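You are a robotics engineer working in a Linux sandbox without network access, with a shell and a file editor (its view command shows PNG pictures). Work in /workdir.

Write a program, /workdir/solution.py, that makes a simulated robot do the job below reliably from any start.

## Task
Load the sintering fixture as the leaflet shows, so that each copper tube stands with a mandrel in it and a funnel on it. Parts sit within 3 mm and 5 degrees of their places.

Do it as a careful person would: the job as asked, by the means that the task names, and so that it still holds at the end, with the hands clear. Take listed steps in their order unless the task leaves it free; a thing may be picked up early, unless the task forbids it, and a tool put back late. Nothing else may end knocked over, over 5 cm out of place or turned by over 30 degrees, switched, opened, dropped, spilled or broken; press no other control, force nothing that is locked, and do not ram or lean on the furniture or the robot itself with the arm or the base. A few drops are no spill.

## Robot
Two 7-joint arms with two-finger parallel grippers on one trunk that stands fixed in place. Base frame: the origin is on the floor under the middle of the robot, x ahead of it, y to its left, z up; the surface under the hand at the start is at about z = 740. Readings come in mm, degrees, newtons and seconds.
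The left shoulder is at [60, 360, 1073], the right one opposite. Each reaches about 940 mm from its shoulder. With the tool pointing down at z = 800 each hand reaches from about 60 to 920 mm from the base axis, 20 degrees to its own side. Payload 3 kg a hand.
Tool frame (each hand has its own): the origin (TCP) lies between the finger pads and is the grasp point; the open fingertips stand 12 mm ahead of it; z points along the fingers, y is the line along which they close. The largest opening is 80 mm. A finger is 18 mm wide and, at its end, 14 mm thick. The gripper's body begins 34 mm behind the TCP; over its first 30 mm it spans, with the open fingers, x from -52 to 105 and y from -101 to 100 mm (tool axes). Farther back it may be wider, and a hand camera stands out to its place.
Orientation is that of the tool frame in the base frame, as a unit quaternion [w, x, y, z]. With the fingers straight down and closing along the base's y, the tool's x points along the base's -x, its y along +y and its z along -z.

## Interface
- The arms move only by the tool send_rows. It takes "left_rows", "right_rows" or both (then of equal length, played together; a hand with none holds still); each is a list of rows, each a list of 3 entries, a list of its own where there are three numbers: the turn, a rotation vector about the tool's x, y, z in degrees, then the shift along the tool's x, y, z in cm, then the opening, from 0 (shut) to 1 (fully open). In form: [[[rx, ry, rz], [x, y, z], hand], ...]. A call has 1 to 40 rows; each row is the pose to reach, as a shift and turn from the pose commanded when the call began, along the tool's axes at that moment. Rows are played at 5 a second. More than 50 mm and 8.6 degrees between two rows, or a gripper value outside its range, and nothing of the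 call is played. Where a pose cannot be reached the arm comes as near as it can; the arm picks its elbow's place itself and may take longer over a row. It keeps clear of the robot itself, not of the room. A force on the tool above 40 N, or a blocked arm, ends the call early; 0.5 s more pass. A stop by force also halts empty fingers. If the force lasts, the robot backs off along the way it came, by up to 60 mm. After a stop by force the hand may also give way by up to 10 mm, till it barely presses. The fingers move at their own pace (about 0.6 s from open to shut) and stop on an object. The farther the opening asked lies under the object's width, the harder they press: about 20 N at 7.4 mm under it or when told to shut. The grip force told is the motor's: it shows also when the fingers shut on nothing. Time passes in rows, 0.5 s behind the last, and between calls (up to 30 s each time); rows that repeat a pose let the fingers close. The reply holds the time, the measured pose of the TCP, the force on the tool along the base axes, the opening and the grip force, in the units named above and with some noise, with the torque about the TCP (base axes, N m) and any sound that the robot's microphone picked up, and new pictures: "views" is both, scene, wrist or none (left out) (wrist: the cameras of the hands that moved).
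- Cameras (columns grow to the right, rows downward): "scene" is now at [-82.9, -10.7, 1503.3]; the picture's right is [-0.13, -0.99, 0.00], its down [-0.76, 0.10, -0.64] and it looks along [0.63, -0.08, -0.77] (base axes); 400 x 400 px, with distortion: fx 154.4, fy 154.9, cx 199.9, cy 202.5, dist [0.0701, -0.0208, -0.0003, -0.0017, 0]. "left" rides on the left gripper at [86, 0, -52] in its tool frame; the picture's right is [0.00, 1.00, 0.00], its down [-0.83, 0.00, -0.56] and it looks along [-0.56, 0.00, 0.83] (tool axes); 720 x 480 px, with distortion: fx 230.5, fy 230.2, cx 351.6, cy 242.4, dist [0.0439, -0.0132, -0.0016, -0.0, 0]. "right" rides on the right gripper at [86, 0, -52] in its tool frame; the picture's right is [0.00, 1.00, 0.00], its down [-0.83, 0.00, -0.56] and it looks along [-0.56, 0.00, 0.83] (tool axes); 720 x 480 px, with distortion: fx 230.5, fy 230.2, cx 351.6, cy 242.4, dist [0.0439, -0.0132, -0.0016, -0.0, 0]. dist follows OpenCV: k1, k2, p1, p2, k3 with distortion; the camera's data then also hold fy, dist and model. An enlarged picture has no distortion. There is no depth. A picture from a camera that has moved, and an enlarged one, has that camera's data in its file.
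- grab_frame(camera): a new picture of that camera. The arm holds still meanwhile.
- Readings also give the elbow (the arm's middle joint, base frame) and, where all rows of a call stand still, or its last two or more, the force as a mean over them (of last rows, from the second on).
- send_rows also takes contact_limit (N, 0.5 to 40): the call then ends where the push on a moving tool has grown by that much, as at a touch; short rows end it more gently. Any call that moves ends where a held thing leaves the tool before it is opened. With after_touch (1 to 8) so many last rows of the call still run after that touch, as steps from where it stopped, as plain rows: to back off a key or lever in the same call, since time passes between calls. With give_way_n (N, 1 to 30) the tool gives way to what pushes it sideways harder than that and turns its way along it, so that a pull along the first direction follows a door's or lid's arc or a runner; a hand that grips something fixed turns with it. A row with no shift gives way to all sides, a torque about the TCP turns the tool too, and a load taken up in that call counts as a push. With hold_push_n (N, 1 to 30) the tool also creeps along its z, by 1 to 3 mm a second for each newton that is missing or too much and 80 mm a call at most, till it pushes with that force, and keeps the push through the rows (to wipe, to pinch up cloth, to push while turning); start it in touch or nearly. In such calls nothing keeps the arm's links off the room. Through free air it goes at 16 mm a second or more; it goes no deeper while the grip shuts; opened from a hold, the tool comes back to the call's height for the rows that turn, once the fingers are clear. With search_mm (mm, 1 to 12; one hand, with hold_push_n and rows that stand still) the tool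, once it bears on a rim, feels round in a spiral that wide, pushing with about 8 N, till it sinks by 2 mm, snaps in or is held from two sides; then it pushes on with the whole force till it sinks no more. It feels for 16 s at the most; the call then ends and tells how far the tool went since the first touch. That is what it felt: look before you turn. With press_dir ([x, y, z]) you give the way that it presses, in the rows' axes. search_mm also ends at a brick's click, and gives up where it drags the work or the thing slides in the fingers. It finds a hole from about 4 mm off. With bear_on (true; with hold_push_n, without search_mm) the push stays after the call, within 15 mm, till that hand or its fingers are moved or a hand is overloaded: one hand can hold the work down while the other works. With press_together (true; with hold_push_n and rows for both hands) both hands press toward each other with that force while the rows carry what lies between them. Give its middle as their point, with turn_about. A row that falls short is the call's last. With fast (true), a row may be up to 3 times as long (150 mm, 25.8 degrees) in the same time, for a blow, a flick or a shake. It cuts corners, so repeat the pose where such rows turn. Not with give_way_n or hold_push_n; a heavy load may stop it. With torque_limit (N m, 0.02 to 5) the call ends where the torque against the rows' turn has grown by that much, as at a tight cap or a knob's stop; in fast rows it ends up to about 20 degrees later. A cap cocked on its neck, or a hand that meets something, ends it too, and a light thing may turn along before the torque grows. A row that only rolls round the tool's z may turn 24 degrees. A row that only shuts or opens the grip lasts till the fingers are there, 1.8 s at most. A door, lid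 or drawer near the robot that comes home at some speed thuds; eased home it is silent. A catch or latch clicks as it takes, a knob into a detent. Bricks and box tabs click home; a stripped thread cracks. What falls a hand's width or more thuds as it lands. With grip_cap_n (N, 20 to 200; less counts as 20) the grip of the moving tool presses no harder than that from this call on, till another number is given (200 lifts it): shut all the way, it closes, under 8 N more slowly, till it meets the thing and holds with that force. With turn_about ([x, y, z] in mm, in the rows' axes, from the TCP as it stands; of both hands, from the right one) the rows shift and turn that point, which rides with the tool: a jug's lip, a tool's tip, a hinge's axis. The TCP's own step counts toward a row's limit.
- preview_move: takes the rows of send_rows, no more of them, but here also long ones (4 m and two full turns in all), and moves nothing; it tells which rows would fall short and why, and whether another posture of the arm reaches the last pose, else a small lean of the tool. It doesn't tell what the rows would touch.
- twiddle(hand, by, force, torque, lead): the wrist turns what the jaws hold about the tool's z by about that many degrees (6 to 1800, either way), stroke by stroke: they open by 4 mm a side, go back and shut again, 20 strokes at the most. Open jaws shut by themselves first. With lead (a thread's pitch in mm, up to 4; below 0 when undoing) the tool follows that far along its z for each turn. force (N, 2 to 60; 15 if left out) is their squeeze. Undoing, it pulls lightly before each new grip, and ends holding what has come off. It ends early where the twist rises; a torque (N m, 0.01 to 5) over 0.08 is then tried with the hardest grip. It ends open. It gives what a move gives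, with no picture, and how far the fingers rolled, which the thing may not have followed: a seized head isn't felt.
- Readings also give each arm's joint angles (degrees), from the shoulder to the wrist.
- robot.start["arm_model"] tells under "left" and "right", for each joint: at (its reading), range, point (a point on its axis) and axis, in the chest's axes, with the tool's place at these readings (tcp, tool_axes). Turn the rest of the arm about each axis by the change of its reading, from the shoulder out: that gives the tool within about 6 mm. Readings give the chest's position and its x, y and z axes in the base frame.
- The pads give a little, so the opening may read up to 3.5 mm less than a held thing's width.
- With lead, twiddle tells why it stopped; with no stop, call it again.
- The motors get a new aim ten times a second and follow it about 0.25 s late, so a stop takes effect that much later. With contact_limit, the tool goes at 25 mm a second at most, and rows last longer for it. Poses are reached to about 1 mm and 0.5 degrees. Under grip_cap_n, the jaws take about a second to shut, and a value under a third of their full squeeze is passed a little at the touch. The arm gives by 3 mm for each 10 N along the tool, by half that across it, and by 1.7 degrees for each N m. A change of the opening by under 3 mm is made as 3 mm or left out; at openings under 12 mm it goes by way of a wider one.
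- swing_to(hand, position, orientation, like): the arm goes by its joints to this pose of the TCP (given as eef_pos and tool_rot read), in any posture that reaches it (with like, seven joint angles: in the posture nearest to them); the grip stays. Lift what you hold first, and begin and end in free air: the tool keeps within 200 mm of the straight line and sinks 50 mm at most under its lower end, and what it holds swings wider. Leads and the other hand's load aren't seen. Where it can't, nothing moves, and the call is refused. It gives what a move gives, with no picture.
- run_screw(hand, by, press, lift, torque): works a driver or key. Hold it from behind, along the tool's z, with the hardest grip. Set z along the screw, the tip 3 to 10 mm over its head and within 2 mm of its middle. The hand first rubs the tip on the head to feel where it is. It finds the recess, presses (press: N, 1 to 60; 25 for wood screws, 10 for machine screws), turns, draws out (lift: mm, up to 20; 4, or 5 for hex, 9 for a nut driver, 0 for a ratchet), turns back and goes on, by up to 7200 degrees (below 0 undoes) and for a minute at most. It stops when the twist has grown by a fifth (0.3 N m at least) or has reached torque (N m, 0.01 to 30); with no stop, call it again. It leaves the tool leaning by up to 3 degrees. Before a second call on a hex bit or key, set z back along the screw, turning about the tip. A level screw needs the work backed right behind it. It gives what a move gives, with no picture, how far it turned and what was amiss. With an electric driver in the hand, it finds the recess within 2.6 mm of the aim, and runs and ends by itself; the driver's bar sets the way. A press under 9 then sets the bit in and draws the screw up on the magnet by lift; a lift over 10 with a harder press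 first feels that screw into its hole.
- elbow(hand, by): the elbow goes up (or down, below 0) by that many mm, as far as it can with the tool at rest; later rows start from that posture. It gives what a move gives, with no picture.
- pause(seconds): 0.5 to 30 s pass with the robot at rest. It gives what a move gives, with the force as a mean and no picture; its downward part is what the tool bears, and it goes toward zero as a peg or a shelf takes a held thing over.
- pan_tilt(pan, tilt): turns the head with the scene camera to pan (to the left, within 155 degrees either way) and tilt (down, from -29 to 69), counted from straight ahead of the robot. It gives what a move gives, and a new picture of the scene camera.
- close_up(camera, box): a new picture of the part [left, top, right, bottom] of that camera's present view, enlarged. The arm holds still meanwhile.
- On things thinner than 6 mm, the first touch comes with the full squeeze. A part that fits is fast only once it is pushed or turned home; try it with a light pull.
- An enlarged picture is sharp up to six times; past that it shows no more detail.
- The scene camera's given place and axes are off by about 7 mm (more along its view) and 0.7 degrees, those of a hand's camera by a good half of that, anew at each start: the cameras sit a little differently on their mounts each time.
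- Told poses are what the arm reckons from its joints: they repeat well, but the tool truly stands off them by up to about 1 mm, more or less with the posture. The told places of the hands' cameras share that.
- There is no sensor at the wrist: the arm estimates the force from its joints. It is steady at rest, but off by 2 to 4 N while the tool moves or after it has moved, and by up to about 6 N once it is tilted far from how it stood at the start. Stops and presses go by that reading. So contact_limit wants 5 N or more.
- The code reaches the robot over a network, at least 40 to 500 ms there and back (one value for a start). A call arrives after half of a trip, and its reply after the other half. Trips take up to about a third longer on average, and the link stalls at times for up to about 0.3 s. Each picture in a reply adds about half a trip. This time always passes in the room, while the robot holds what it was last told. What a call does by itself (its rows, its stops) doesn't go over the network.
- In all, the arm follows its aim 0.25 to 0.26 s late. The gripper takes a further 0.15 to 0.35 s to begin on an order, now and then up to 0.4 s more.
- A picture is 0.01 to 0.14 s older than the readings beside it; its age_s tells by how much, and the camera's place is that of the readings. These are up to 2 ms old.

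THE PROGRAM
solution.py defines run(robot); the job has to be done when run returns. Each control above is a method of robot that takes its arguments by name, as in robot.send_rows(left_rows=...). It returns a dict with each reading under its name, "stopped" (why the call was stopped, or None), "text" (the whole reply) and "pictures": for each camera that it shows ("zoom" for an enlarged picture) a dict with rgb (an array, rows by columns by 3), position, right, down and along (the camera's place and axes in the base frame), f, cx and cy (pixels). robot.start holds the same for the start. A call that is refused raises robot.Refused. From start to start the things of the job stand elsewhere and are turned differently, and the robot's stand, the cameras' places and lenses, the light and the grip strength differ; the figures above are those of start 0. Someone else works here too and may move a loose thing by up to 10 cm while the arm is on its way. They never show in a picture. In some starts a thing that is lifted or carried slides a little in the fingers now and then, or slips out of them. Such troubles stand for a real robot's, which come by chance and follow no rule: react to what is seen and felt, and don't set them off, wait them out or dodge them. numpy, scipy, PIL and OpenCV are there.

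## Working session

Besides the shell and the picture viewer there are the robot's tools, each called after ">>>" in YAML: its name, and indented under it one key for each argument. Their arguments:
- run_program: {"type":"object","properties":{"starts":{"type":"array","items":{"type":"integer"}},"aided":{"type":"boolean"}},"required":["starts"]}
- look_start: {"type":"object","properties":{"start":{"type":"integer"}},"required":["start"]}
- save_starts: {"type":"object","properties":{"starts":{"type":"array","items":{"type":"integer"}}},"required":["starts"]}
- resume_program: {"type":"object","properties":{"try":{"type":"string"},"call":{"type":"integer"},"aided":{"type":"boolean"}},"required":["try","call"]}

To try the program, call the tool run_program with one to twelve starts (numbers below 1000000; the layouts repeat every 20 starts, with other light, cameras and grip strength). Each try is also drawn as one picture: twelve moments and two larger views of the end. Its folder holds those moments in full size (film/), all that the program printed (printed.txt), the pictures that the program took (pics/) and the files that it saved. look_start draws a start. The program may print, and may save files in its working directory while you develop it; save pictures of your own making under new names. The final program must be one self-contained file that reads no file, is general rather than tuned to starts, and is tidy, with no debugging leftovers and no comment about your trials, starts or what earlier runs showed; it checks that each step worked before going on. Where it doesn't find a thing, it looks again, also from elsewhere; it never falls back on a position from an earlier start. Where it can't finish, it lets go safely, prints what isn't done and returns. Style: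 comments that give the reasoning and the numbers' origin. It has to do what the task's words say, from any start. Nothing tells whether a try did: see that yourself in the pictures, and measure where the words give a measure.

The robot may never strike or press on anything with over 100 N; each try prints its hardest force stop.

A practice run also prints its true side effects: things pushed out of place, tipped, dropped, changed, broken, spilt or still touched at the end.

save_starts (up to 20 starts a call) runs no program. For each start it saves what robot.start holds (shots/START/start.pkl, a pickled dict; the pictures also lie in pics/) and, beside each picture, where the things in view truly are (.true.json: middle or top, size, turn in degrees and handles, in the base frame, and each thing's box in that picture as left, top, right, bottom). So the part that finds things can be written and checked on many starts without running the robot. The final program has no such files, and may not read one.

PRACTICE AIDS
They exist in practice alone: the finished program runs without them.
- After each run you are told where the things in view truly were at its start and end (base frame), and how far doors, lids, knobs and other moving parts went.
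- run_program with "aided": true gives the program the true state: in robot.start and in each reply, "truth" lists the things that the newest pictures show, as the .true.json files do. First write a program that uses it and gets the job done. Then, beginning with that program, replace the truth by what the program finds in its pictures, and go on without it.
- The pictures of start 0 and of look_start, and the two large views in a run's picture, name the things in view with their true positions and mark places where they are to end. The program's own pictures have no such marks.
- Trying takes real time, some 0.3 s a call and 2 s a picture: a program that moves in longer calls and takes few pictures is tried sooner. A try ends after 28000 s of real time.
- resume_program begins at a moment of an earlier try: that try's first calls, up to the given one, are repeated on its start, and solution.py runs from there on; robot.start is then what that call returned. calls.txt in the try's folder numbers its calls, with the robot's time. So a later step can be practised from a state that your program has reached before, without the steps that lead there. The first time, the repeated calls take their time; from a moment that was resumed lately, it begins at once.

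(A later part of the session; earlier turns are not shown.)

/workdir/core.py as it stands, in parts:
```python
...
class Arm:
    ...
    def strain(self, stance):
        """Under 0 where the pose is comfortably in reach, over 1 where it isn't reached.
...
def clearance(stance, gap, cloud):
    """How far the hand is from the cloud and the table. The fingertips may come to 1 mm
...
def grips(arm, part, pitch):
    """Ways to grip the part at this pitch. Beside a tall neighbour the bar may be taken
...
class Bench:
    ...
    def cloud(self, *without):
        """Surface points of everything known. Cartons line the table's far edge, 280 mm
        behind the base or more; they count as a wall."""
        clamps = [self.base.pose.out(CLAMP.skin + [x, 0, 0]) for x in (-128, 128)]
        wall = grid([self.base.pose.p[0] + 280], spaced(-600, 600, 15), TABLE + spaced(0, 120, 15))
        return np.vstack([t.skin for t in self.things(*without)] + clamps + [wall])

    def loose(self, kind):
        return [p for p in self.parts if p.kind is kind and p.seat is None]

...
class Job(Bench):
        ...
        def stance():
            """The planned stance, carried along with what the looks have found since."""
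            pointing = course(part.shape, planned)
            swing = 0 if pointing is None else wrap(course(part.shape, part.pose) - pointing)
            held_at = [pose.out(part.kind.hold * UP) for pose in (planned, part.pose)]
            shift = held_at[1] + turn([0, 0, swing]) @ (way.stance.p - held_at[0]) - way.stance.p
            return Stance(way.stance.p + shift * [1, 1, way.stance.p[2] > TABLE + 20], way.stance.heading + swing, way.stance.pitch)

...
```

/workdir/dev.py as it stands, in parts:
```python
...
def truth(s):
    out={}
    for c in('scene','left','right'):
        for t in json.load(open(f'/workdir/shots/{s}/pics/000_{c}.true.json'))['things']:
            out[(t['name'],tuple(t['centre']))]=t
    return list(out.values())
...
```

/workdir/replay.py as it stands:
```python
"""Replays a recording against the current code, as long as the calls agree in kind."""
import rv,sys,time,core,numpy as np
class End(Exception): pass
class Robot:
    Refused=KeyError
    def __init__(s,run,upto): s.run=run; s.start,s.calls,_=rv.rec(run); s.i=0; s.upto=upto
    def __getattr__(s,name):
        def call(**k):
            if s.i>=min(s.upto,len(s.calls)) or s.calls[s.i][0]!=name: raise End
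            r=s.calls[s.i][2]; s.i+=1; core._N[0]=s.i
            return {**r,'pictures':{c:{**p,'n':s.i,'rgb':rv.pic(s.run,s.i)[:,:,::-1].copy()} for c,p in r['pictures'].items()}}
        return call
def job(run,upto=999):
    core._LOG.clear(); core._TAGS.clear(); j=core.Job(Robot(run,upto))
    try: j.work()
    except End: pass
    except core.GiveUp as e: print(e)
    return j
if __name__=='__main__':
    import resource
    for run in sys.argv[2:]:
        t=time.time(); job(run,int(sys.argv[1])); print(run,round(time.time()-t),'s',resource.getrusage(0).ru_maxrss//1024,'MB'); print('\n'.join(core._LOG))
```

```bash
cd /workdir && cat > t13.py <<'E'
import replay,pickle
from core import *
np.set_printoptions(precision=1,suppress=True)
j=replay.job('011_start3',40)
p=j.loose(BARS)[0]; cloud=j.cloud(p)
for arm in j.arms:
  for pitch in(0,12,-12):
    for w in grips(arm,p,pitch):
        if w.cost<1.6 and abs(w.stance.p[1]-1)<5: print(arm.name,pitch,w.stance.p,round(w.stance.heading),round(w.opening),round(arm.strain(w.stance),2),{n:round(clearance(w.stance,w.opening,c),1) for n,c in(('leaf',j.leaflet.skin),('base',j.base.skin),('all',cloud))})
E
python t13.py; python - <<'E'
import dev
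for t in dev.truth(3):
    if 'bar' in t['name'] or 'leaf' in t['name'] or 'base' in t['name']: print({k:t[k] for k in t if k!='box'})
E
```

```text
left 0 [758.3   1.2 753.2] 90 50 1.37 {'leaf': 0.0, 'base': 11.9, 'all': 0.0}
left 0 [758.3   1.2 753.2] -90 50 1.03 {'leaf': 0.0, 'base': 11.9, 'all': 0.0}
left 0 [768.3   1.2 753.2] 90 66 1.36 {'leaf': 0.0, 'base': 13.4, 'all': 0.0}
left 0 [768.3   1.2 753.2] -90 66 1.22 {'leaf': 0.0, 'base': 13.4, 'all': 0.0}
left 0 [748.3   1.2 753.2] 90 66 1.38 {'leaf': 2.7, 'base': 0.0, 'all': 0.0}
left 0 [748.3   1.2 753.2] -90 66 0.83 {'leaf': 2.7, 'base': 0.0, 'all': 0.0}
left 0 [776.3   1.1 753.2] 90 80 1.38 {'leaf': 0.0, 'base': 14.6, 'all': 0.0}
left 0 [776.3   1.1 753.2] -90 80 1.38 {'leaf': 0.0, 'base': 14.6, 'all': 0.0}
left 0 [740.3   1.3 753.2] 90 80 1.39 {'leaf': 7.4, 'base': 0.0, 'all': 0.0}
left 0 [740.3   1.3 753.2] -90 80 0.68 {'leaf': 7.4, 'base': 0.0, 'all': 0.0}
left 12 [758.3   1.2 754.8] 90 50 1.46 {'leaf': 0.0, 'base': 11.4, 'all': 0.0}
left 12 [758.3   1.2 754.8] -90 50 0.66 {'leaf': 0.0, 'base': 11.7, 'all': 0.0}
left 12 [768.3   1.2 754.8] 90 66 1.65 {'leaf': 0.0, 'base': 13.0, 'all': 0.0}
left 12 [768.3   1.2 754.8] -90 66 0.86 {'leaf': 0.0, 'base': 13.3, 'all': 0.0}
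left 12 [748.3   1.2 754.8] 90 66 1.38 {'leaf': 1.9, 'base': 0.0, 'all': 0.0}
left 12 [748.3   1.2 754.8] -90 66 0.47 {'leaf': 1.0, 'base': 0.0, 'all': 0.0}
left 12 [776.3   1.1 754.8] 90 80 1.81 {'leaf': 0.0, 'base': 14.3, 'all': 0.0}
left 12 [776.3   1.1 754.8] -90 80 1.02 {'leaf': 0.0, 'base': 14.5, 'all': 0.0}
left 12 [740.3   1.3 754.8] 90 80 1.39 {'leaf': 8.6, 'base': 0.0, 'all': 0.0}
left 12 [740.3   1.3 754.8] -90 80 0.31 {'leaf': 5.8, 'base': 0.0, 'all': 0.0}
left -12 [758.3   1.2 754.8] 90 50 1.37 {'leaf': 0.0, 'base': 11.7, 'all': 0.0}
left -12 [758.3   1.2 754.8] -90 50 1.46 {'leaf': 0.0, 'base': 11.4, 'all': 0.0}
left -12 [768.3   1.2 754.8] 90 66 1.36 {'leaf': 0.0, 'base': 13.3, 'all': 0.0}
left -12 [768.3   1.2 754.8] -90 66 1.65 {'leaf': 0.0, 'base': 13.0, 'all': 0.0}
left -12 [748.3   1.2 754.8] 90 66 1.38 {'leaf': 1.0, 'base': 0.0, 'all': 0.0}
left -12 [748.3   1.2 754.8] -90 66 1.27 {'leaf': 1.9, 'base': 0.0, 'all': 0.0}
left -12 [776.3   1.1 754.8] 90 80 1.35 {'leaf': 0.0, 'base': 14.5, 'all': 0.0}
left -12 [776.3   1.1 754.8] -90 80 1.81 {'leaf': 0.0, 'base': 14.3, 'all': 0.0}
left -12 [740.3   1.3 754.8] 90 80 1.39 {'leaf': 5.8, 'base': 0.0, 'all': 0.0}
left -12 [740.3   1.3 754.8] -90 80 1.12 {'leaf': 8.6, 'base': 0.0, 'all': 0.0}
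right 0 [758.3   1.2 753.2] 90 50 1.05 {'leaf': 0.0, 'base': 11.9, 'all': 0.0}
right 0 [758.3   1.2 753.2] -90 50 1.39 {'leaf': 0.0, 'base': 11.9, 'all': 0.0}
right 0 [768.3   1.2 753.2] 90 66 1.24 {'leaf': 0.0, 'base': 13.4, 'all': 0.0}
right 0 [768.3   1.2 753.2] -90 66 1.38 {'leaf': 0.0, 'base': 13.4, 'all': 0.0}
right 0 [748.3   1.2 753.2] 90 66 0.86 {'leaf': 2.7, 'base': 0.0, 'all': 0.0}
right 0 [748.3   1.2 753.2] -90 66 1.41 {'leaf': 2.7, 'base': 0.0, 'all': 0.0}
right 0 [776.3   1.1 753.2] 90 80 1.4 {'leaf': 0.0, 'base': 14.6, 'all': 0.0}
right 0 [776.3   1.1 753.2] -90 80 1.4 {'leaf': 0.0, 'base': 14.6, 'all': 0.0}
right 0 [740.3   1.3 753.2] 90 80 0.7 {'leaf': 7.4, 'base': 0.0, 'all': 0.0}
right 0 [740.3   1.3 753.2] -90 80 1.42 {'leaf': 7.4, 'base': 0.0, 'all': 0.0}
right 12 [758.3   1.2 754.8] 90 50 0.68 {'leaf': 0.0, 'base': 11.4, 'all': 0.0}
right 12 [758.3   1.2 754.8] -90 50 1.5 {'leaf': 0.0, 'base': 11.7, 'all': 0.0}
right 12 [768.3   1.2 754.8] 90 66 0.88 {'leaf': 0.0, 'base': 13.0, 'all': 0.0}
right 12 [768.3   1.2 754.8] -90 66 1.69 {'leaf': 0.0, 'base': 13.3, 'all': 0.0}
right 12 [748.3   1.2 754.8] 90 66 0.48 {'leaf': 1.9, 'base': 0.0, 'all': 0.0}
right 12 [748.3   1.2 754.8] -90 66 1.41 {'leaf': 1.0, 'base': 0.0, 'all': 0.0}
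right 12 [776.3   1.1 754.8] 90 80 1.04 {'leaf': 0.0, 'base': 14.3, 'all': 0.0}
right 12 [776.3   1.1 754.8] -90 80 1.84 {'leaf': 0.0, 'base': 14.5, 'all': 0.0}
right 12 [740.3   1.3 754.8] 90 80 0.32 {'leaf': 8.6, 'base': 0.0, 'all': 0.0}
right 12 [740.3   1.3 754.8] -90 80 1.42 {'leaf': 5.8, 'base': 0.0, 'all': 0.0}
right -12 [758.3   1.2 754.8] 90 50 1.5 {'leaf': 0.0, 'base': 11.7, 'all': 0.0}
right -12 [758.3   1.2 754.8] -90 50 1.39 {'leaf': 0.0, 'base': 11.4, 'all': 0.0}
right -12 [768.3   1.2 754.8] 90 66 1.69 {'leaf': 0.0, 'base': 13.3, 'all': 0.0}
right -12 [768.3   1.2 754.8] -90 66 1.38 {'leaf': 0.0, 'base': 13.0, 'all': 0.0}
right -12 [748.3   1.2 754.8] 90 66 1.31 {'leaf': 1.0, 'base': 0.0, 'all': 0.0}
right -12 [748.3   1.2 754.8] -90 66 1.41 {'leaf': 1.9, 'base': 0.0, 'all': 0.0}
right -12 [776.3   1.1 754.8] 90 80 1.84 {'leaf': 0.0, 'base': 14.5, 'all': 0.0}
right -12 [776.3   1.1 754.8] -90 80 1.37 {'leaf': 0.0, 'base': 14.3, 'all': 0.0}
right -12 [740.3   1.3 754.8] 90 80 1.16 {'leaf': 5.8, 'base': 0.0, 'all': 0.0}
right -12 [740.3   1.3 754.8] -90 80 1.42 {'leaf': 8.6, 'base': 0.0, 'all': 0.0}
{'name': 'guide bar', 'centre': [757.0, 1.0, 746.0], 'size': [220.0, 36.0, 12.0], 'yaw': 90.0, 'tilt': 0, 'foot_top_z': [740.0, 752.0]}
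```

```bash
cd /workdir; ls; wc -l src/*.py; cat build.sh; cat src/a_geometry.py
```

```text
base2.py
base_dev.py
build.sh
cal.pkl
core.py
dev.py
ds.py
fit0.py
fit1.py
off.py
pics
replay.py
runs
rv.py
sheet.py
shots
solution.py
src
src_v1
start0
t1.py
t10.py
t11.py
t12.py
t13.py
t2.py
t3.py
t4.py
t5.py
t6.py
t7.py
t8.py
t9.py
v.png
v2.png
x.pkl
  285 src/a_geometry.py
  305 src/b_vision.py
  123 src/c_survey.py
  138 src/d_arm.py
  182 src/e_plan.py
  561 src/f_job.py
   24 src/z_dev.py
 1618 total
#!/bin/sh
cd /workdir; cat src/[a-z]_*.py > core.py
if [ "$1" = final ]; then grep -v '#DEV$' core.py | sed -e :a -e '/^\n*$/{$d;N;ba' -e '}' > solution.py; else cp core.py solution.py; fi
python -c "import ast;ast.parse(open('/workdir/solution.py').read())"
"""Load the sintering fixture as its leaflet shows.

Order of the leaflet: two ceramic posts into the base's outer holes, the guide bar
onto the posts, three tubes through the bar, a mandrel into each tube, a funnel onto
each tube.

Everything is found by laying the outline of a known shape on the edges in the hand
cameras' pictures. The clamped base is the target that calibrates those cameras. Each
part is measured where it stands, again in the fingers, and once more in its seat.

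Lengths are mm, angles degrees, forces N. A shape's frame has its origin in the middle
of its underside, z up and x along its length.
"""
import copy
import itertools

import cv2
import numpy as np
from scipy.optimize import least_squares
from scipy.spatial.transform import Rotation

TABLE = 740.0
UP = np.array([0.0, 0.0, 1.0])


# ------------------------------------------------------------------ geometry

def turn(vector):
    return Rotation.from_rotvec(vector, degrees=True).as_matrix()


def turn_of(matrix):
    return Rotation.from_matrix(matrix).as_rotvec(degrees=True)


def unit(v):
    return v / np.maximum(np.linalg.norm(v, axis=-1, keepdims=True), 1e-9)


def length(v):
    return float(np.linalg.norm(v))


def wrap(angle, period=360.0):
    return (angle + period / 2) % period - period / 2


def bearing(v):
    return float(np.degrees(np.arctan2(v[1], v[0])))


def grid(*axes):
    return np.stack(np.meshgrid(*axes, indexing="ij"), -1).reshape(-1, len(axes))


def spaced(low, high, step):
    return np.linspace(low, high, int(np.ceil(abs(high - low) / step)) + 1)


def circle(count):
    angles = np.linspace(0, 2 * np.pi, count, endpoint=False)
    return np.c_[np.cos(angles), np.sin(angles), 0 * angles]


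class Pose:
    """A frame: origin p, and axes as the columns of R."""

    def __init__(self, p=(0, 0, 0), R=np.eye(3)):
        self.p, self.R = np.array(p, float), np.array(R, float)

    def __matmul__(self, other):
        return Pose(self.out(other.p), self.R @ other.R)

    def out(self, points):
        return np.asarray(points, float) @ self.R.T + self.p

    def into(self, points):
        return (np.asarray(points, float) - self.p) @ self.R

    def inverse(self):
        return Pose(-self.p @ self.R, self.R.T)

    def moved(self, shift):
        return Pose(self.p + shift, self.R)

    def nudged(self, by, about):
        """Shifted by by[:3] and turned by by[3:], both in the frame `about`."""
        return about @ Pose(by[:3], turn(by[3:])) @ about.inverse() @ self

    @property
    def yaw(self):
        return bearing(self.R[:, 0])

    @property
    def tilt(self):
        return float(np.degrees(np.arccos(np.clip(self.R[2, 2], -1, 1))))


def upright(p, yaw=0.0):
    return Pose(p, turn([0, 0, yaw]))


def pierced(box, eye, points):
    """Which points have the box (low corner, high corner) between them and the eye."""
    rays = points - eye
    cuts = (box[:, None] - eye) / np.where(abs(rays) < 1e-9, 1e-9, rays)
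    enter, leave = cuts.min(0).max(1), cuts.max(0).min(1)
    return (enter < leave) & (enter < 1) & (leave > 0)


# ------------------------------------------------------------------ shapes
# In a shape's own frame, outline(eye) gives the edges seen from `eye` as points, their
# tangents and their weights, and hides(eye, points) tells which points it covers.
# `skin` is a cloud of surface points for clearance checks.

class Block:
    """A box with a row of holes, given as (x, radius); they show at the foot of a chamfer."""

    CHAMFER = 1.7

    def __init__(self, size, holes=()):
        self.size, self.holes = np.array(size, float), holes
        a, b, self.height = self.size / [2, 2, 1]
        self.box = np.array([(-a, -b, 0), (a, b, self.height)])
        cloud = grid(spaced(-a, a, 7), spaced(-b, b, 7), spaced(0, self.height, 8))
        self.skin = cloud[(abs(cloud[:, 0]) == a) | (abs(cloud[:, 1]) == b) | (cloud[:, 2] == self.height)]

    def outline(self, eye):
        half, points, tangents = self.size / 2, [], []
        for across, sign in itertools.product((0, 1), (-1, 1)):
            along = np.eye(3)[1 - across]
            run = spaced(2 - half[1 - across], half[1 - across] - 2, 3 if across else 2)
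            foot = run[:, None] * along + sign * half[across] * np.eye(3)[across]
            # A side that is seen clearly adds its lower edge, thinly: shadow blurs it.
            edges = [foot + self.height * UP]
            if sign * eye[across] - half[across] > 0.15 * eye[2]:
                edges.append(foot[::3])
            points += edges
            tangents += [np.tile(along, (len(edge), 1)) for edge in edges]
        for x, radius in self.holes:
            points.append(radius * circle(16) + [x, 0, self.height - self.CHAMFER])
            tangents.append(np.cross(UP, circle(16)))
        points = np.vstack(points)
        return points, np.vstack(tangents), np.ones(len(points))

    def hides(self, eye, points):
        return pierced(self.box + [[0.6], [-0.6]], eye, points)


class Turned:
    """A solid of revolution; the profile (z, radius) runs up its outside."""

    def __init__(self, profile, mouth=None):
        self.outside = np.array(profile, float)
        self.height, self.radius = self.outside[-1, 0], self.outside[:, 1].max()
        top = [(self.height, 0)] if mouth is None else [(self.height, mouth), (self.height - 1, mouth)]
        self.profile = np.vstack([(0, 0), self.outside, top])
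        self.skin = np.vstack([self.radius_at(z) * circle(int(self.radius) + 5) + z * UP
                               for z in spaced(0, self.height, 5)])

    def radius_at(self, z):
        return np.interp(z, *self.outside.T, left=0, right=0)

    def contains(self, points):
        return np.hypot(points[..., 0], points[..., 1]) < self.radius_at(points[..., 2]) - 0.25

    def outline(self, eye):
        """Only its ends and steps tell how far the part is along its axis, so the edges
        near them weigh five times as much as the middle of a long flank."""
        far, towards = max(np.hypot(eye[0], eye[1]), 1e-6), np.arctan2(eye[1], eye[0])
        steps = np.diff(self.profile, axis=0)
        normals = unit(np.c_[-steps[:, 1], steps[:, 0]])
        rows = []
        # Flanks: the two lines on each cone along which the sight grazes it.
        for (z0, r0), (dz, dr) in zip(self.profile, steps):
            cosine = (r0 + dr / dz * (eye[2] - z0)) / far if dz > 2 else 1
            if abs(cosine) < 1:
                up = spaced(0.7, dz - 0.7, 2)[:, None]
                weights = 0.4 + 1.6 * np.exp(-(np.minimum(up, dz - up) / 10) ** 2)
                for angle in towards + np.arccos(cosine) * np.array([-1, 1]):
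                    out = np.array([np.cos(angle), np.sin(angle), 0])
                    run = dr / dz * out + UP
                    rows.append(np.hstack([r0 * out + z0 * UP + up * run, 0 * up + unit(run), weights]))
        # Rims: where a face in sight meets one out of sight, or makes a sharp corner.
        # A rim seen edge-on would count twice on one line, so its weight is halved.
        for k in range(1, len(steps)):
            z, r = self.profile[k]
            out = circle(int(24 + 2 * r))
            facing = [n[0] * (eye[2] - z) + n[1] * (out @ eye - r) > 0 for n in normals[k - 1:k + 1]]
            sharp = normals[k - 1] @ normals[k] < 0.6
            keep = (facing[0] != facing[1]) | (sharp & facing[0] & facing[1])
            weight = min(2, 0.8 + r / 4) * (min(1, 0.5 + abs(eye[2] - z) / far) if keep.all() else 1)
            rows.append(np.c_[r * out + z * UP, np.cross(UP, out), np.full(len(out), weight)][keep])
        rows = np.vstack(rows)
        sight = rows[:, None, :3] + unit(eye - rows[:, :3])[:, None] * np.arange(1.5, 70, 1.5)[:, None]
        rows = rows[~self.contains(sight).any(1)]
        return rows[:, :3], rows[:, 3:6], rows[:, 6]

    def hides(self, eye, points):
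        """Each line of sight is tried where it passes nearest to the axis."""
        rays = unit(eye - points) + 1e-9
        nearest = -(points * rays)[:, :2].sum(1) / (rays[:, :2] ** 2).sum(1)
        ends = np.sort(([0.1, self.height - 0.1] - points[:, 2:]) / rays[:, 2:], axis=1)
        along = np.maximum(np.clip(nearest, *ends.T)[:, None] + [-8, -3, 0, 3, 8], 0)
        return self.contains(points[:, None] + rays[:, None] * along[..., None]).any(1)

    def lying(self, point, pointing):
        """Its pose at rest on its side, the middle over the point and the top pointing
        that way. It tilts to where its middle comes lowest."""
        z, r = self.outside.T
        tilts = np.radians(np.arange(-12, 12.5, 0.5))
        heights = (np.outer(np.cos(tilts), r) - np.outer(np.sin(tilts), z - self.height / 2)).max(1)
        R = turn([0, 0, pointing]) @ turn([0, 90 - np.degrees(tilts[heights.argmin()]), 0])
        return Pose(point + heights.min() * UP - R[:, 2] * self.height / 2, R)


class Group:
    """Shapes that stand together, each as (shape, pose)."""

    def __init__(self, members):
        self.members = members

    def outline(self, eye):
        rows = []
        for k, (shape, pose) in enumerate(self.members):
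            points, tangents, weights = shape.outline(pose.into(eye))
            row = np.c_[pose.out(points), tangents @ pose.R.T, weights]
            rows.append(row[~Group(self.members[:k] + self.members[k + 1:]).hides(eye, row[:, :3])])
        rows = np.vstack(rows)
        return rows[:, :3], rows[:, 3:6], rows[:, 6]

    def hides(self, eye, points):
        hidden = np.zeros(len(points), bool)
        for shape, pose in self.members:
            hidden |= shape.hides(pose.into(eye), pose.into(points))
        return hidden


class Leaflet:
    """An A3 sheet that stands on its long edge and leans back along y by 28 degrees."""

    WIDTH, SLOPE = 420, 298
    PLANE = Pose(R=turn([90 - 28, 0, 0]))

    def __init__(self):
        # The skin is a little larger and 5 mm nearer, for the error in finding it.
        self.skin = self.points(grid(spaced(-220, 220, 10), spaced(0, self.SLOPE + 10, 10))) - [0, 5, 0]

    def points(self, uv):
        return uv @ self.PLANE.R[:, :2].T

    def outline(self, eye):
        sides = grid([-self.WIDTH / 2, self.WIDTH / 2], spaced(5, self.SLOPE - 5, 5))
        top = grid(spaced(5 - self.WIDTH / 2, self.WIDTH / 2 - 5, 5), [self.SLOPE])
        tangents = np.vstack([0 * sides + [0, 1], 0 * top + [1, 0]])
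        return self.points(np.vstack([sides, top])), self.points(tangents), np.ones(len(tangents))

    def hides(self, eye, points):
        box = np.array([(-self.WIDTH / 2, 0, -2), (self.WIDTH / 2, self.SLOPE, -1)])
        return pierced(box, self.PLANE.into(eye), self.PLANE.into(points))


def middle(shape, pose):
    return pose.out(shape.height / 2 * UP)


def course(shape, pose):
    """Which way a thing points on the table; None for a round one that stands."""
    if isinstance(shape, Turned):
        return bearing(pose.R[:, 2]) if 20 < pose.tilt < 160 else None
    return pose.yaw


# Sizes of the kit, measured from enlarged side and top views of each piece.
POST_X, TUBE_X = (-95.0, 95.0), (-48.0, 0.0, 48.0)
BASE = Block((236, 70, 28), [(x, 5.15) for x in POST_X] + [(x, 6.2) for x in TUBE_X])
BAR = Block((220, 36, 12), [(x, 4.6) for x in POST_X] + [(x, 6.7) for x in TUBE_X])
CLAMP = Block((26, 22, 40))
SHORT_STAND, LONG_STAND = Block((88, 56, 30)), Block((132, 56, 30))
POST = Turned([(0, 4), (1, 5), (18, 5), (18, 9), (63, 9), (63, 4), (77, 4), (81, 2)])
TUBE = Turned([(0, 4.2), (8, 6), (110, 6)], mouth=4.8)
MANDREL = Turned([(0, 1.9), (4, 3.5), (131, 3.5), (135, 1.9)])
FUNNEL = Turned([(0, 12), (34, 12), (40.5, 17), (50, 17)], mouth=14.5)
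LEAFLET = Leaflet()
ALONE = Group([])
```

```bash
cd /workdir; cat src/b_vision.py
```

```text
# ------------------------------------------------------------------ pictures

# The hand camera in the tool frame, as the robot's description gives it; its axes are
# the picture's right, its down and the line of sight.
MOUNT = Pose((86, 0, -52), Rotation.from_matrix(
    [[0, -0.8268, -0.5625], [1, 0, 0], [0, -0.5625, 0.8268]]).as_matrix())


def finger_boxes(gap):
    """Both fingers as boxes (low corner, high corner) in the tool frame: the 18 x 14 mm
    ends, and the shanks, which step outward in two stages."""
    boxes = []
    for inner, outer, wide, back, front in ((0, 14, 9, -11, 12), (3, 20, 10, -21, -11), (7, 27, 11, -36, -21)):
        boxes.append(((-wide, gap / 2 + inner, back), (wide, gap / 2 + outer, front)))
        boxes.append(((-wide, -gap / 2 - outer, back), (wide, -gap / 2 - inner, front)))
    return np.array(boxes, float)


def told_camera(picture):
    axes = np.column_stack([picture[k] for k in ("right", "down", "along")])
    return Pose(picture["position"], Rotation.from_matrix(axes).as_matrix())


def pixels(lens, local):
    """Pixels of points given in the camera's frame (OpenCV's lens model)."""
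    depth = np.maximum(local[..., 2], 1e-3)
    x, y = local[..., 0] / depth, local[..., 1] / depth
    if "dist" in lens:
        k1, k2, p1, p2, _ = lens["dist"]
        r2 = np.minimum(x * x + y * y, 3.5)  # the polynomial folds back outside the picture
        gain = 1 + k1 * r2 + k2 * r2 * r2
        x, y = (x * gain + 2 * p1 * x * y + p2 * (r2 + 2 * x * x),
                y * gain + 2 * p2 * x * y + p1 * (r2 + 2 * y * y))
    return np.stack([lens["f"] * x + lens["cx"], lens.get("fy", lens["f"]) * y + lens["cy"]], -1)


def tones(rgb):
    """Brightness, blue against red and green against both, on a log scale, so that
    light and colour cast only shift them. The +12 keeps the grain in the darks down."""
    r, g, b = np.moveaxis(np.log(np.asarray(rgb, np.float32) + 12), -1, 0)
    return np.stack([(r + g + b) / 3, b - r, g - (r + b) / 2], -1)


def slopes(image, blur):
    smooth = cv2.GaussianBlur(image, (0, 0), blur)
    return [cv2.Sobel(smooth, cv2.CV_32F, dx, 1 - dx, ksize=3) / 8 for dx in (1, 0)]


def edge_field(du, dv, floor):
    """Edge direction as (cos, sin) of twice its normal's angle, times a strength that
    saturates at 1 above `floor`. Clutter averages to nothing against an outline, and a
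    faint true edge counts almost as much as a bold false one."""
    uu, vv, uv = (du * du).sum(-1), (dv * dv).sum(-1), (du * dv).sum(-1)
    return np.stack([uu - vv, 2 * uv], -1) / (uu + vv + floor ** 2)[..., None]


def sample(image, uv):
    """The image's values between its pixels."""
    uv = np.clip(uv, 0, np.array(image.shape[1::-1]) - 1.001)
    u, v = np.moveaxis(uv.astype(int), -1, 0)
    a, b = (uv % 1)[..., :1], (uv % 1)[..., 1:]
    return ((1 - b) * ((1 - a) * image[v, u] + a * image[v, u + 1])
            + b * ((1 - a) * image[v + 1, u] + a * image[v + 1, u + 1]))


class View:
    """One picture of a hand's camera, with where the tool stood for it."""

    FAINT = 0.008  # slope of a tone, per pixel, at which an edge stands out from the grain

    def __init__(self, picture, arm):
        self.lens, self.arm, self.gap = picture, arm, arm.gap
        self.told = told_camera(picture) @ MOUNT.inverse()
        toned = tones(picture["rgb"])
        du, dv = slopes(toned, 1.0)
        self.tones, self.du, self.dv, self.field = (
            image.astype(np.float16) for image in (toned, du, dv, edge_field(du, dv, self.FAINT)))

    def as_from(self, other):
        """This view as if the tool had stood as in the other; true for what it holds."""
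        view = copy.copy(self)
        view.told = other.told
        return view

    @property
    def tool(self):
        return self.told.moved(self.arm.bias)

    @property
    def camera(self):
        return self.tool @ self.arm.mount

    def project(self, points):
        return pixels(self.lens, self.camera.into(points))

    def scale(self, point):
        """Pixels per mm at a point."""
        return self.lens["f"] / max(self.camera.into(point)[2], 30.0)

    def sees(self, points):
        """Which points are in the picture and not behind the gripper."""
        local = self.camera.into(points)
        uv = pixels(self.lens, local)
        rows, columns = self.tones.shape[:2]
        seen = ((local[:, 2] > 20) & (uv > 3).all(1) & (uv < [columns - 4, rows - 4]).all(1)
                & (local[:, 1] < 0.82 * local[:, 2]))  # the gripper's body fills the lower margin
        low = np.flatnonzero(seen & (local[:, 1] > 0.2 * local[:, 2]))  # the fingers' part of the picture
        for box in finger_boxes(self.gap + 1):
            seen[low] &= ~pierced(box, self.arm.mount.p, self.tool.into(points[low]))
        return seen

    def shows(self, colour, points, among):
        """How much of a colour class there is at each of the points that is in sight."""
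        points = points[self.sees(points) & ~among.hides(self.camera.p, points)]
        return colour(sample(self.tones, self.project(points)) - self.arm.table_tone)

    def room(self):
        """A mask of the pixels that show the room rather than the gripper."""
        rows, columns = self.tones.shape[:2]
        mask = np.zeros((rows, columns), np.float32)
        mask[4:min(rows - 4, int(self.lens["cy"] + 0.82 * self.lens["f"])), 4:-4] = 1
        for box in finger_boxes(self.gap):
            corners = grid(*(box + [[-2], [2]]).T)
            cv2.fillConvexPoly(mask, cv2.convexHull(self.project(self.tool.out(corners)).astype(np.int32)), 0)
        return mask

    def redraw(self, image, points):
        """The image's values at a sheet of points (rows by columns by 3); 0 outside it."""
        uv = np.clip(self.project(points), -9, 9999).astype(np.float32)
        return cv2.remap(image, uv, None, cv2.INTER_LINEAR)


# ------------------------------------------------------------------ fitting a shape

class Trace:
    """The part of a shape's outline that one view should show, among other things."""

    def __init__(self, view, shape, pose, among):
        points, tangents, weights = shape.outline(pose.into(view.camera.p))
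        world = pose.out(points)
        keep = view.sees(world) & ~among.hides(view.camera.p, world)
        self.whole = weights.sum()
        self.view, self.points, self.weights = view, points[keep], weights[keep]
        self.uv = view.project(world[keep])
        along = unit(view.project(pose.out(self.points + 0.1 * tangents[keep])) - self.uv)
        self.normals = np.c_[along[:, 1], -along[:, 0]]
        self.doubled = np.c_[self.normals[:, 0] ** 2 - self.normals[:, 1] ** 2, 2 * self.normals.prod(1)]

    def snap(self, window):
        """Finds the edge next to each point, at most `window` pixels off, to a fraction
        of a pixel. `agree` (0 to 1) tells how clear it is and how well it runs along."""
        offsets = np.arange(-window, window + 0.1, 0.5)
        line = self.uv[:, None] + offsets[:, None] * self.normals[:, None]
        n = self.normals[:, None]
        slope = np.linalg.norm(sample(self.view.du, line) * n[..., :1] + sample(self.view.dv, line) * n[..., 1:], axis=-1)
        left, middle, right = slope[:, :-2], slope[:, 1:-1], slope[:, 2:]
        peaks = (middle >= left) & (middle > right)
        merit = peaks * np.sqrt(middle) * np.exp(-(offsets[1:-1] / window) ** 2)
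        best = np.arange(len(slope)), merit.argmax(1)
        a, b, c = left[best], middle[best], right[best]
        self.offsets = offsets[1:-1][best[1]] + np.clip(0.25 * (a - c) / np.minimum(a - 2 * b + c, -1e-9), -0.3, 0.3)
        self.found = self.uv + self.offsets[:, None] * self.normals
        self.agree = peaks[best] * np.clip((sample(self.view.field, self.found) * self.doubled).sum(1), 0, 1)
        return self

    def misfit(self, pose):
        return ((self.view.project(pose.out(self.points)) - self.found) * self.normals).sum(1)


class Fit:
    """A fitted pose. `support` is the share of the visible outline that lies on edges."""

    def __init__(self, pose, traces, penalty=0.0):
        self.pose, self.traces = pose, traces
        weights = np.concatenate([t.weights for t in traces])
        hits = np.concatenate([t.agree * np.exp(-(t.offsets / 1.5) ** 2) for t in traces])
        self.seen = weights.sum() / max(sum(t.whole for t in traces), 1)
        self.support = float(hits @ weights / weights.sum()) if self.seen > 0.1 else 0.0
        self.merit = self.support - penalty


def search(views, shape, pose, about, spans, among, keep):
    """The best few nudges on a grid that reaches `spans` to either side."""
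    traces = [Trace(view, shape, pose, among) for view in views]
    traces = [t for t in traces if len(t.points)]
    if not traces or not any(spans):
        return [np.zeros(6)]
    # A grid step moves the outline by about `step` pixels; the edges are blurred to match.
    main = max(traces, key=lambda t: t.view.scale(pose.p))
    rates = np.array([np.percentile(np.linalg.norm(
        main.view.project(pose.nudged(e, about).out(main.points)) - main.uv, axis=1), 90) for e in np.eye(6)])
    step = 2.5
    while np.prod(2 * np.ceil(np.array(spans) * rates / step) + 1) > 15000:
        step *= 1.15
    counts = np.ceil(np.array(spans) * rates / step).astype(int)
    nudges = grid(*[np.linspace(-s, s, 2 * n + 1) for s, n in zip(spans, counts)])
    turns = turn(nudges[:, 3:])
    score = np.zeros(len(nudges))
    for t in traces:
        field = cv2.GaussianBlur(t.view.field.astype(np.float32), (0, 0), 0.5 * step)
        field[[0, -1]], field[:, [0, -1]] = 0, 0
        some = slice(None, None, len(t.points) // 150 + 1)
        frame = t.view.camera.inverse() @ about
        local = about.into(pose.out(t.points[some]))
        wanted = t.doubled[some] * t.weights[some, None] * some.step
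        for batch in np.array_split(np.arange(len(nudges)), len(nudges) // 1000 + 1):
            moved = frame.out(local @ turns[batch].transpose(0, 2, 1) + nudges[batch, None, :3])
            uv = np.clip(np.rint(pixels(t.view.lens, moved)), 0, np.array(field.shape[1::-1]) - 1).astype(int)
            score[batch] += np.einsum("npk,pk->n", field[uv[..., 1], uv[..., 0]], wanted)
    best = []
    while len(best) < keep and score.max() > -np.inf:
        best.append(nudges[score.argmax()])
        score[(abs(nudges - best[-1]) * rates < 2.5 * step).all(1)] = -np.inf
    return best


def fit(views, shape, pose, spans, spread, about=None, among=ALONE, keep=4):
    """Fits a shape near `pose`. Its six freedoms are shifts along and turns about the
    axes of `about`; `spans` is how far to search in each, and `spread` the standard
    deviation expected of each (0 holds it still)."""
    about = about or pose
    spread = np.array(spread, float)
    free = np.flatnonzero(spread)
    fits = []
    for nudge in search(views, shape, pose, about, spans, among, keep):
        nudge = nudge.copy()
        for window in (7, 5, 3, 3):
            now = pose.nudged(nudge, about)
            traces = [Trace(view, shape, now, among).snap(window) for view in views]
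            errors = np.concatenate([t.misfit(now) for t in traces])
            rates = np.array([np.concatenate([t.misfit(pose.nudged(nudge + 0.05 * e, about)) for t in traces])
                              for e in np.eye(6)[free]]).T
            rates = (rates - errors[:, None]) / 0.05
            # Neighbouring edge points err alike, so each is trusted to 1.5 pixels only.
            trust = np.concatenate([t.agree * t.weights for t in traces]) / 1.5 ** 2
            change = np.zeros(len(free))
            for _ in range(5):
                w = trust / (1 + ((errors + rates @ change) / (0.25 * window)) ** 2)
                change = -np.linalg.solve(rates.T * w @ rates + np.diag(spread[free] ** -2.0),
                                          rates.T @ (w * errors) + nudge[free] / spread[free] ** 2)
            nudge[free] += change
        now = pose.nudged(nudge, about)
        fits.append(Fit(now, [Trace(view, shape, now, among).snap(3) for view in views],
                        0.004 * np.sum((nudge[free] / spread[free]) ** 2)))
    return max(fits, key=lambda f: f.merit)


def fit_resting(views, shape, pose, along, across, swing, among=ALONE):
    """Fits a thing that rests on the table. A round part on its side may be propped up."""
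    pointing = course(shape, pose)
    if pointing is None:
        return fit(views, shape, pose, (along, across, 0, 0, 0, 0), (along, across, 0.3, 0, 0, 0), among=among)
    spans = along, across, 0, 0, 0, swing
    if isinstance(shape, Turned):
        return fit(views, shape, pose, spans, (along, across, 1, 0, 2, swing), upright(middle(shape, pose), pointing), among)
    return fit(views, shape, pose, spans, (along, across, 0.3, 0, 0, swing), among=among)


def fit_seated(views, shape, pose, among):
    """Fits a part that should stand in a hole, where it has a little play."""
    return fit(views, shape, pose, (0,) * 6, (0.7, 0.7, 0.7, 1, 1, 0), among=among)


def fit_held(views, shape, grip, swing):
    """A held part's pose in the tool, and the fit. The views were taken a little apart, so
    what lies behind the part can't pass for its ends in all of them. It may have slid down
    by as much as the pads are long, or swung on them; that has to fit clearly better."""
    tool = views[-1].tool
    views = [view.as_from(views[-1]) for view in views]
    about = upright(tool.p, bearing(tool.R[:, 1]) - 90)
    firm = fit(views, shape, tool @ grip, (0,) * 6, (0.7, 0.6, 0.7, 0.3, 0.6, 0.3), about)
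    slid = fit(views, shape, tool @ grip, (2, 0, 26, 0, swing, 0), (1.5, 1, 14, 0.3, swing / 2, 0.3), about, keep=6)
    found = slid if slid.merit > firm.merit + 0.03 else firm
    log("  hand", "SLID" if found is slid else "", about.into(firm.pose.p) - about.into((tool @ grip).p), firm.support, about.into(slid.pose.p) - about.into((tool @ grip).p), slid.support, tag=(views[-1], found))  #DEV
    return tool.inverse() @ found.pose, found


def calibrate(arm, views, base):
    """Corrects the camera's mount (told to some 4 mm and 0.4 degrees) from views of the
    clamped base under several turns of the tool; returns the base's pose."""
    traces = []
    for view in views:
        found = fit([view], BASE, base, (14, 14, 0, 0, 0, 2.5), (9, 9, 4, 0.7, 0.7, 2))
        if found.support > 0.5:
            traces += found.traces
    if len(traces) < 4:
        return None
    spread = np.array([4, 4, 4, 0.5, 0.5, 0.5, 20, 20, 1, 5])

    def apply(x):
        arm.mount = MOUNT.nudged(x[:6], MOUNT)
        return upright([*(base.p[:2] + x[6:8]), TABLE + x[8]], base.yaw + x[9])

    def residuals(x):
        pose = apply(x)
        errors = np.concatenate([t.misfit(pose) * np.sqrt(t.agree) for t in traces])
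        return np.r_[np.arcsinh(errors / 0.4) * 0.4, x / spread]

    x = least_squares(residuals, np.zeros(10)).x
    for _ in range(2):
        traces = [Trace(t.view, BASE, apply(x), ALONE).snap(3) for t in traces]
        x = least_squares(residuals, x).x
    return apply(x)
```

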